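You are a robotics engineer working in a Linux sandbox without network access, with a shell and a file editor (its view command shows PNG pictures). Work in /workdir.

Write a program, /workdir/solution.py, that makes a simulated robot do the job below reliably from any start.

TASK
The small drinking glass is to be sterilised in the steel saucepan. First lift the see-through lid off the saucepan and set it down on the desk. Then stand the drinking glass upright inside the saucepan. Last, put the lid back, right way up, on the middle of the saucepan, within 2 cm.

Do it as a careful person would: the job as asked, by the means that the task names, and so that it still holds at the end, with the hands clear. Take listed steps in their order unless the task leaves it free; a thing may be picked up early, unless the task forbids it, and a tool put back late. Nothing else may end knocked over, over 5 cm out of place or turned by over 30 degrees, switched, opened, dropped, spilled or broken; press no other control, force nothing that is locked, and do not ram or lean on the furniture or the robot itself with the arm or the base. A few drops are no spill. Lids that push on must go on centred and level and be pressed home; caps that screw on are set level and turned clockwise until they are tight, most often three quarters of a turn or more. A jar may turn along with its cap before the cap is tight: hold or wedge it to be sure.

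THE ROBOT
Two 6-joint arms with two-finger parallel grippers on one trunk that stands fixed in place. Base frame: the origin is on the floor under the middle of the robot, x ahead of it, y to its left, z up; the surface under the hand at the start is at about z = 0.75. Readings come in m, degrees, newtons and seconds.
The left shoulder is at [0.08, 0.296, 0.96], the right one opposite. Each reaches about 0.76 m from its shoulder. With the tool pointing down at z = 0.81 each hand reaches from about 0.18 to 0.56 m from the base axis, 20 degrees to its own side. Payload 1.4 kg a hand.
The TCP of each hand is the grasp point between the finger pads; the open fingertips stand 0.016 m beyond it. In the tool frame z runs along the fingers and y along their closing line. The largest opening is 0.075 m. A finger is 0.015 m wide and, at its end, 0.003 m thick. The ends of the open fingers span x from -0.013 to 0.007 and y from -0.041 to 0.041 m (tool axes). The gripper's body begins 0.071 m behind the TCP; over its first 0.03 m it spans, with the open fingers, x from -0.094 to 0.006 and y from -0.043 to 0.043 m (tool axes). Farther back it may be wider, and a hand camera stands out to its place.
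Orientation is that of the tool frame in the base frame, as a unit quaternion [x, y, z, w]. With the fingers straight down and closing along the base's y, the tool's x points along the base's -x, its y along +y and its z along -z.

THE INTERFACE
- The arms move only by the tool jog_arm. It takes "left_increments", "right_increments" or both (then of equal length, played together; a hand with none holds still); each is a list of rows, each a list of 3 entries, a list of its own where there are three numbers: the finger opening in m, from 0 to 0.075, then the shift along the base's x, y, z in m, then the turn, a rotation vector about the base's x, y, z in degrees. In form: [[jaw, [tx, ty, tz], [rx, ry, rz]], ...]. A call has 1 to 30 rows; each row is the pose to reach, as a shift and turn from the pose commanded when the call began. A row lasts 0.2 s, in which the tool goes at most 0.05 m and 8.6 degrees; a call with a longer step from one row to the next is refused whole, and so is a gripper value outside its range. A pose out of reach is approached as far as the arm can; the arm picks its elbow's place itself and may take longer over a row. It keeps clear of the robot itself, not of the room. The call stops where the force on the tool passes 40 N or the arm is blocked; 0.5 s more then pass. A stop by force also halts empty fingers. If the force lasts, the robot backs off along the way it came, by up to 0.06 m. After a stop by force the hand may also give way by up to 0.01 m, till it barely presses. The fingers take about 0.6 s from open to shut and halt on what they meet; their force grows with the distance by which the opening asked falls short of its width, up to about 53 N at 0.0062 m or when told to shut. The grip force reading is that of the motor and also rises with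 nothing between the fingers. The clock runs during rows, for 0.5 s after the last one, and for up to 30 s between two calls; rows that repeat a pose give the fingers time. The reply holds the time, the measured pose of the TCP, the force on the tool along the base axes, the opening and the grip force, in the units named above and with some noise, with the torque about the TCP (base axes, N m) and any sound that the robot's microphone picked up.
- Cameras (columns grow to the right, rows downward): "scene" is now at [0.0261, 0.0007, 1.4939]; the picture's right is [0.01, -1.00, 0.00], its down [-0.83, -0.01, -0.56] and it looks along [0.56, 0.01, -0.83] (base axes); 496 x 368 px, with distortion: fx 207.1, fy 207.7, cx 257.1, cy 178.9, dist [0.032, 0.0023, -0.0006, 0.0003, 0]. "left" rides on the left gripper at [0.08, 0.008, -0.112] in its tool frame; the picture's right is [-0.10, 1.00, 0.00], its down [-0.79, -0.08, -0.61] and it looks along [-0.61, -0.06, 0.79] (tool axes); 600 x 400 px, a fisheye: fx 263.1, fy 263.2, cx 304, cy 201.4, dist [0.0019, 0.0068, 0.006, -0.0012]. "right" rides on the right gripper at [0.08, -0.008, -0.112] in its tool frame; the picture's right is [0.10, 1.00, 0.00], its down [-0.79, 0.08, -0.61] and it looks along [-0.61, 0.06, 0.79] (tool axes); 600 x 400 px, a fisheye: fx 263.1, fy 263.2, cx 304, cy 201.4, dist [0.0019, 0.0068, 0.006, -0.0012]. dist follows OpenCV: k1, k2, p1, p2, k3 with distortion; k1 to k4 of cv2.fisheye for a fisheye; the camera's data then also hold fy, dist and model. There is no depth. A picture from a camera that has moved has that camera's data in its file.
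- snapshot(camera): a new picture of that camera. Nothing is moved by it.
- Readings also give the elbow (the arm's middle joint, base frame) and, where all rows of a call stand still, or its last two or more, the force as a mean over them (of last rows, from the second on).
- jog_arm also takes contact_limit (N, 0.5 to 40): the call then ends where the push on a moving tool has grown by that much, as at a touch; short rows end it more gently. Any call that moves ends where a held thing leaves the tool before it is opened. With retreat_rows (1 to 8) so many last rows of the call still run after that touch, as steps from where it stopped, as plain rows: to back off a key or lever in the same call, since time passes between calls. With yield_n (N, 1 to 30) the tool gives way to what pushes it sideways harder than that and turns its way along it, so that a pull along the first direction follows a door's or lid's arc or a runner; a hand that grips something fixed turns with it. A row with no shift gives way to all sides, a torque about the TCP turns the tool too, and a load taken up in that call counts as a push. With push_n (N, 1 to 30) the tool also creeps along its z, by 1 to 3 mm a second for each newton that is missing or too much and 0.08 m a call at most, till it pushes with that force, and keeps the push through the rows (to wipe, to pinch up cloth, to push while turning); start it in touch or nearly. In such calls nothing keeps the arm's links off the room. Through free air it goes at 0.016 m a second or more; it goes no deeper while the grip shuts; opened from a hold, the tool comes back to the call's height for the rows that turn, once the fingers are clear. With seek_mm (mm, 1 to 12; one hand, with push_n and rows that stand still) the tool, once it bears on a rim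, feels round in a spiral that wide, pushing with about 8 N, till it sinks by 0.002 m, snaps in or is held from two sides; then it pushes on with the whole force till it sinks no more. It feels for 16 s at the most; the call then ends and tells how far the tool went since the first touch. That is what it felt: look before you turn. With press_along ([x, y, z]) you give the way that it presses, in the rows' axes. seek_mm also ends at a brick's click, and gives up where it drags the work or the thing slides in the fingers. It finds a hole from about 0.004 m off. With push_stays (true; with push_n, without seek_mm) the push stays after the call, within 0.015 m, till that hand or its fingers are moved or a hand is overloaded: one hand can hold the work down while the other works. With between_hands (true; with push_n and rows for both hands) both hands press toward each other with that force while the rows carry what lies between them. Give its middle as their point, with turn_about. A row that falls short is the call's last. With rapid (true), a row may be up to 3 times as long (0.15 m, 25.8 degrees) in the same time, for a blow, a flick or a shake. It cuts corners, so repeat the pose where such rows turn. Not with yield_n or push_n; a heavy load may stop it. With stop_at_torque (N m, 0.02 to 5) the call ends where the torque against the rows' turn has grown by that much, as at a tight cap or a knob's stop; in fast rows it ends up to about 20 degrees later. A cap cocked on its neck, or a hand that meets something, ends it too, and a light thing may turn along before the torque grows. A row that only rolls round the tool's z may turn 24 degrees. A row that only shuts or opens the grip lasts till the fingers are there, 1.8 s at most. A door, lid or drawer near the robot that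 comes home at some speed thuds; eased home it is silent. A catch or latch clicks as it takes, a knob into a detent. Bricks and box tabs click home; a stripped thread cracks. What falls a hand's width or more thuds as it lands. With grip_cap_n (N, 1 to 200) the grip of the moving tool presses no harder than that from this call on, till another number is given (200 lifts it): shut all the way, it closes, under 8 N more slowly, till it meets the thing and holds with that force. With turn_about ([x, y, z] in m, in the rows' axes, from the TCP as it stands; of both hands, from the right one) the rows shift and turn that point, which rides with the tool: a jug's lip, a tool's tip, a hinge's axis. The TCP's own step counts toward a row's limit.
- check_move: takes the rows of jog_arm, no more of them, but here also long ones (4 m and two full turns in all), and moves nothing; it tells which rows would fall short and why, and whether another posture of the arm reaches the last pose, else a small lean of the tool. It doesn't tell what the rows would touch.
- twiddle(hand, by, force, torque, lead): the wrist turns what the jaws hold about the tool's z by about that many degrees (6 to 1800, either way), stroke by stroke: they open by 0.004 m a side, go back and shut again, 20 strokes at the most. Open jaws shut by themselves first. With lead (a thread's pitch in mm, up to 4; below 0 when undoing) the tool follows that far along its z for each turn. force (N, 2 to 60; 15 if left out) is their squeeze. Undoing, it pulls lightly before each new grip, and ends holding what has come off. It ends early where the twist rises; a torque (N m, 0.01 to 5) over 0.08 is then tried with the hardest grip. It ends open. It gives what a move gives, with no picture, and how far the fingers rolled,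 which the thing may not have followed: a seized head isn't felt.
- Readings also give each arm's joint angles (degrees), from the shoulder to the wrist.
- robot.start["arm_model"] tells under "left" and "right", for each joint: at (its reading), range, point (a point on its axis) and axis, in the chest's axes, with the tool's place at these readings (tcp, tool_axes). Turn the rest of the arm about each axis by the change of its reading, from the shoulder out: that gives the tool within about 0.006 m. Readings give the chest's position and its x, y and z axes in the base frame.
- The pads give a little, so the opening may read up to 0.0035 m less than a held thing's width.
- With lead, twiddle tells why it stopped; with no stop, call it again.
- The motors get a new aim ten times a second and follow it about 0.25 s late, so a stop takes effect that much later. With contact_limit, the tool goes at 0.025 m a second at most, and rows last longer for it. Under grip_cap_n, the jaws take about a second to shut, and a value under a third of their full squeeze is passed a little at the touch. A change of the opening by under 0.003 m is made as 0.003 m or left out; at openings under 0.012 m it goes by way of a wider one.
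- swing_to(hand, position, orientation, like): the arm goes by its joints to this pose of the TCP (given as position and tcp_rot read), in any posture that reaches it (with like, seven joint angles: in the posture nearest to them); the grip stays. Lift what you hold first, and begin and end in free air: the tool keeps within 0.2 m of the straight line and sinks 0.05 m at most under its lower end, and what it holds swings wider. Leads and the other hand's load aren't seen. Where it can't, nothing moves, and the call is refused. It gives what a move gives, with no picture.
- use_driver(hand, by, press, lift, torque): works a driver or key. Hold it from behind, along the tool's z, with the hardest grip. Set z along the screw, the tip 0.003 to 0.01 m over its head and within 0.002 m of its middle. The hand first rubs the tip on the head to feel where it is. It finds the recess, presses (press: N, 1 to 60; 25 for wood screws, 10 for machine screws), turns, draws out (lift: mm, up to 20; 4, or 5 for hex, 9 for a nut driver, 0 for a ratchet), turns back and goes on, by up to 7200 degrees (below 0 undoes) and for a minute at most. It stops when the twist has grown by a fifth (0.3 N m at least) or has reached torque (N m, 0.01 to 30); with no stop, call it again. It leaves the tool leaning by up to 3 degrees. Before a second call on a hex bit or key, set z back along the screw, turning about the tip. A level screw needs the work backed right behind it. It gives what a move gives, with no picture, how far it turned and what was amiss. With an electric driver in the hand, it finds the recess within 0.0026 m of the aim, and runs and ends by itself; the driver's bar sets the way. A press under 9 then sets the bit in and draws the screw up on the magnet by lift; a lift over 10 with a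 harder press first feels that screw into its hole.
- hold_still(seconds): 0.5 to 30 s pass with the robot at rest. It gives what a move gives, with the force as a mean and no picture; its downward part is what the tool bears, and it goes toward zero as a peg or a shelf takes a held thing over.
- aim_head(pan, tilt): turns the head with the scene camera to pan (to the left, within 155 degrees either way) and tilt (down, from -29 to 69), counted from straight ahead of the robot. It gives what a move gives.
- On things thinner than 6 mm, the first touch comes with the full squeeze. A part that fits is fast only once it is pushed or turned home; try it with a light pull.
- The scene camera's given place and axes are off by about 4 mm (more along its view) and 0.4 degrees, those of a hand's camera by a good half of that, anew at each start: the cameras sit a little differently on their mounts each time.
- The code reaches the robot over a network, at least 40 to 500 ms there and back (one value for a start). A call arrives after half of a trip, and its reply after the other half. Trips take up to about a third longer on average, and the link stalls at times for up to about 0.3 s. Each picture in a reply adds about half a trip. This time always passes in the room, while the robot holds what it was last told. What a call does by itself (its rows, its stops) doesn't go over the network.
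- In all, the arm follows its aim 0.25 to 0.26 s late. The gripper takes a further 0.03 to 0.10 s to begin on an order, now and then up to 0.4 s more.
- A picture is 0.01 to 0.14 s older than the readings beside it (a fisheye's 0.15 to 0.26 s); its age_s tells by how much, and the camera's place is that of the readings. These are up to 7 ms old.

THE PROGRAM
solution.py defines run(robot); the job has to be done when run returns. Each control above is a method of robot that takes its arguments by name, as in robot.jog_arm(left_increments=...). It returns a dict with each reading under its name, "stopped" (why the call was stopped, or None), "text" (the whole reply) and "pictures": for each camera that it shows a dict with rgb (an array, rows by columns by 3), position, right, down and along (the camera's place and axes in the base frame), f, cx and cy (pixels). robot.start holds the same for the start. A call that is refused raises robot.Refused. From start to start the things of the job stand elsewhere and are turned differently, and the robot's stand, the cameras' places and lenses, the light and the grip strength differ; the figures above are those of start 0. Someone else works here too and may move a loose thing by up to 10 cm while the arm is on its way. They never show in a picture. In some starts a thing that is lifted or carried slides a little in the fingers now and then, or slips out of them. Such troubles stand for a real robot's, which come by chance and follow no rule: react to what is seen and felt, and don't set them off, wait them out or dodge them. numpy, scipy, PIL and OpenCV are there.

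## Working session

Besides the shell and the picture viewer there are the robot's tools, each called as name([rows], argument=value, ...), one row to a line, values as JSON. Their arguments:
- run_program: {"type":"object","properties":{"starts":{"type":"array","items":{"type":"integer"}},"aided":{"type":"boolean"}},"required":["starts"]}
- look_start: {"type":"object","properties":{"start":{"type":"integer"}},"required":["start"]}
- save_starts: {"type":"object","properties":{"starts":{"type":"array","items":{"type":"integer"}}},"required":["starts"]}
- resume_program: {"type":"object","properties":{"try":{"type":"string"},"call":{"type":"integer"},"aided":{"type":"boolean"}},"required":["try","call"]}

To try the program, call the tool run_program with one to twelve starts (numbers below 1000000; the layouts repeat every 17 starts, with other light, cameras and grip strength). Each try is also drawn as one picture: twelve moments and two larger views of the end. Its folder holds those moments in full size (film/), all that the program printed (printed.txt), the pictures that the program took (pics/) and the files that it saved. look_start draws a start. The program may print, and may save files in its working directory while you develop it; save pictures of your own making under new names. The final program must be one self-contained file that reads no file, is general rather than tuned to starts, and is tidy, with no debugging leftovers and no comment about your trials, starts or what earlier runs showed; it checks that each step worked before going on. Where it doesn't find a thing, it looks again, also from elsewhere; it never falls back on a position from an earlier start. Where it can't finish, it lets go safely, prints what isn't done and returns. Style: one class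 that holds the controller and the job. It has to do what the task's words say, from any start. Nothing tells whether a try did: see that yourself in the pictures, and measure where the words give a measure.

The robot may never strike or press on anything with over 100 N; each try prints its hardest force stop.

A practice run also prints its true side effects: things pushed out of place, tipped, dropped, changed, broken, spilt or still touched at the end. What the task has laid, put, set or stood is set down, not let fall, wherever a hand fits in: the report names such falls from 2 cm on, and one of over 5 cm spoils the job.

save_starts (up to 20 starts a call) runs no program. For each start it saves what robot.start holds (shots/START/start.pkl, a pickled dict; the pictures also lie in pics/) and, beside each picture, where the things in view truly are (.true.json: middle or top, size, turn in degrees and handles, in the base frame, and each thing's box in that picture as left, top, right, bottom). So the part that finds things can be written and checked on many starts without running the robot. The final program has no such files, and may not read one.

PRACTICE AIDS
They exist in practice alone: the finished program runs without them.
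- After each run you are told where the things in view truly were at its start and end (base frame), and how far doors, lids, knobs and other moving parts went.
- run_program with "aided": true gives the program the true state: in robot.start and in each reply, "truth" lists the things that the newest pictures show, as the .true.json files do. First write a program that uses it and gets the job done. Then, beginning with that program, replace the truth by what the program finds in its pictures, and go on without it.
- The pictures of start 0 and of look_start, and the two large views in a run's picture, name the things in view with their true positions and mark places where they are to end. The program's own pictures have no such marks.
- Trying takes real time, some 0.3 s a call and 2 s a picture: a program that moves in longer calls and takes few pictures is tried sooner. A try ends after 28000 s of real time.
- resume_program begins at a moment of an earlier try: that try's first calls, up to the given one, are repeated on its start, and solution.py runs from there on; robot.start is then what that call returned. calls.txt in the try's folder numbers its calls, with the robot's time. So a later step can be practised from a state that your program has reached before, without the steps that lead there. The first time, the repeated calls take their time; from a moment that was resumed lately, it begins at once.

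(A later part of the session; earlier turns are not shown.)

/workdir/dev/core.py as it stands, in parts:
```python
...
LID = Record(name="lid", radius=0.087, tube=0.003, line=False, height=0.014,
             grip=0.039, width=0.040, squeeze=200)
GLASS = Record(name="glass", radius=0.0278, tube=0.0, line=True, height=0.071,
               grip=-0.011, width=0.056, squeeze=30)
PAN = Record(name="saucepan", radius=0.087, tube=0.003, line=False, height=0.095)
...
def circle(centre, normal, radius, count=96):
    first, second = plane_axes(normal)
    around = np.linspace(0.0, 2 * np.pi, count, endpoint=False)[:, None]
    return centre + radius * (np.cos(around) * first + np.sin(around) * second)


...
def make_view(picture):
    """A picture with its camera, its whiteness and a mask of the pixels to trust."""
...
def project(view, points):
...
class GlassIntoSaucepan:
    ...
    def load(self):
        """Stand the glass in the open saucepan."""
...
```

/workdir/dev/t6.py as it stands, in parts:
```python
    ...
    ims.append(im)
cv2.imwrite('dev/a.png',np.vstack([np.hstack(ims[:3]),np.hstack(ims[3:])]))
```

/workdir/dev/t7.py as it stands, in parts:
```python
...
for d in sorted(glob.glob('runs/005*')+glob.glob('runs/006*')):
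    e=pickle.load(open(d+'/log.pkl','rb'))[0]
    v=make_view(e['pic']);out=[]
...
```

```bash
cd /workdir; cat > dev/show.py <<'E'
import sys,pickle,cv2,numpy as np
sys.path.insert(0,'dev')
import core
from core import *
log=pickle.load(open(sys.argv[1]+'/log.pkl','rb'))
sel=sys.argv[2:]
idx=[]
for s in sel:
    if s.replace('-','').isdigit():
        a=s.split('-');idx+=range(int(a[0]),int(a[-1])+1)
    else: idx+=[i for i,e in enumerate(log) if s in e['tag']]
if not sel: idx=range(len(log))
ims=[]
T={t.name:t for t in (LID,GLASS,PAN)}
for i in idx:
    if i>=len(log):continue
    e=log[i];im=np.ascontiguousarray(e['pic']['rgb'][:,:,::-1])
    x0,y0,w,h=(80,60,330,220) if e['cam']=='scene' else (60,0,480,320)
    W,H=660,440;S=W/w
    im=(255*(im/255.)**.7).astype(np.uint8)
    fs=e.get('finds',[])
    if fs:
        u=np.unpackbits(fs[-1]['usable'])[:im.shape[0]*im.shape[1]].reshape(im.shape[:2])
        im[u==0]=im[u==0]*.75+np.array([40,0,0])
    im=cv2.resize(im[y0:y0+h,x0:x0+w],(W,H),interpolation=cv2.INTER_CUBIC)
    for f in fs:
        if f['res'] and f['thing'] in T:
            v=make_view(e['pic']);v.position=f['vp'];v.turn=Rotation.from_quat(f['vq']);t=T[f['thing']]
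            for p in project(v,circle(f['res']['centre'],f['res']['normal'],t.radius+t.tube,40)):
                cv2.circle(im,tuple((((p-[x0,y0])+.5)*S).astype(int).tolist()),1,(0,255,0) if t is not PAN else (0,0,255),-1)
    cv2.putText(im,f"{i} {e['tag']} {e['cam']}",(5,H-10),0,.6,(0,255,255),1);ims.append(im)
while len(ims)%3:ims.append(ims[0]*0)
cv2.imwrite('dev/a.png',np.vstack([np.hstack(ims[i:i+3]) for i in range(0,len(ims),3)]))
E
python3 dev/show.py runs/008_start0 3 10-14 20-22
```

```text
(no output)
```

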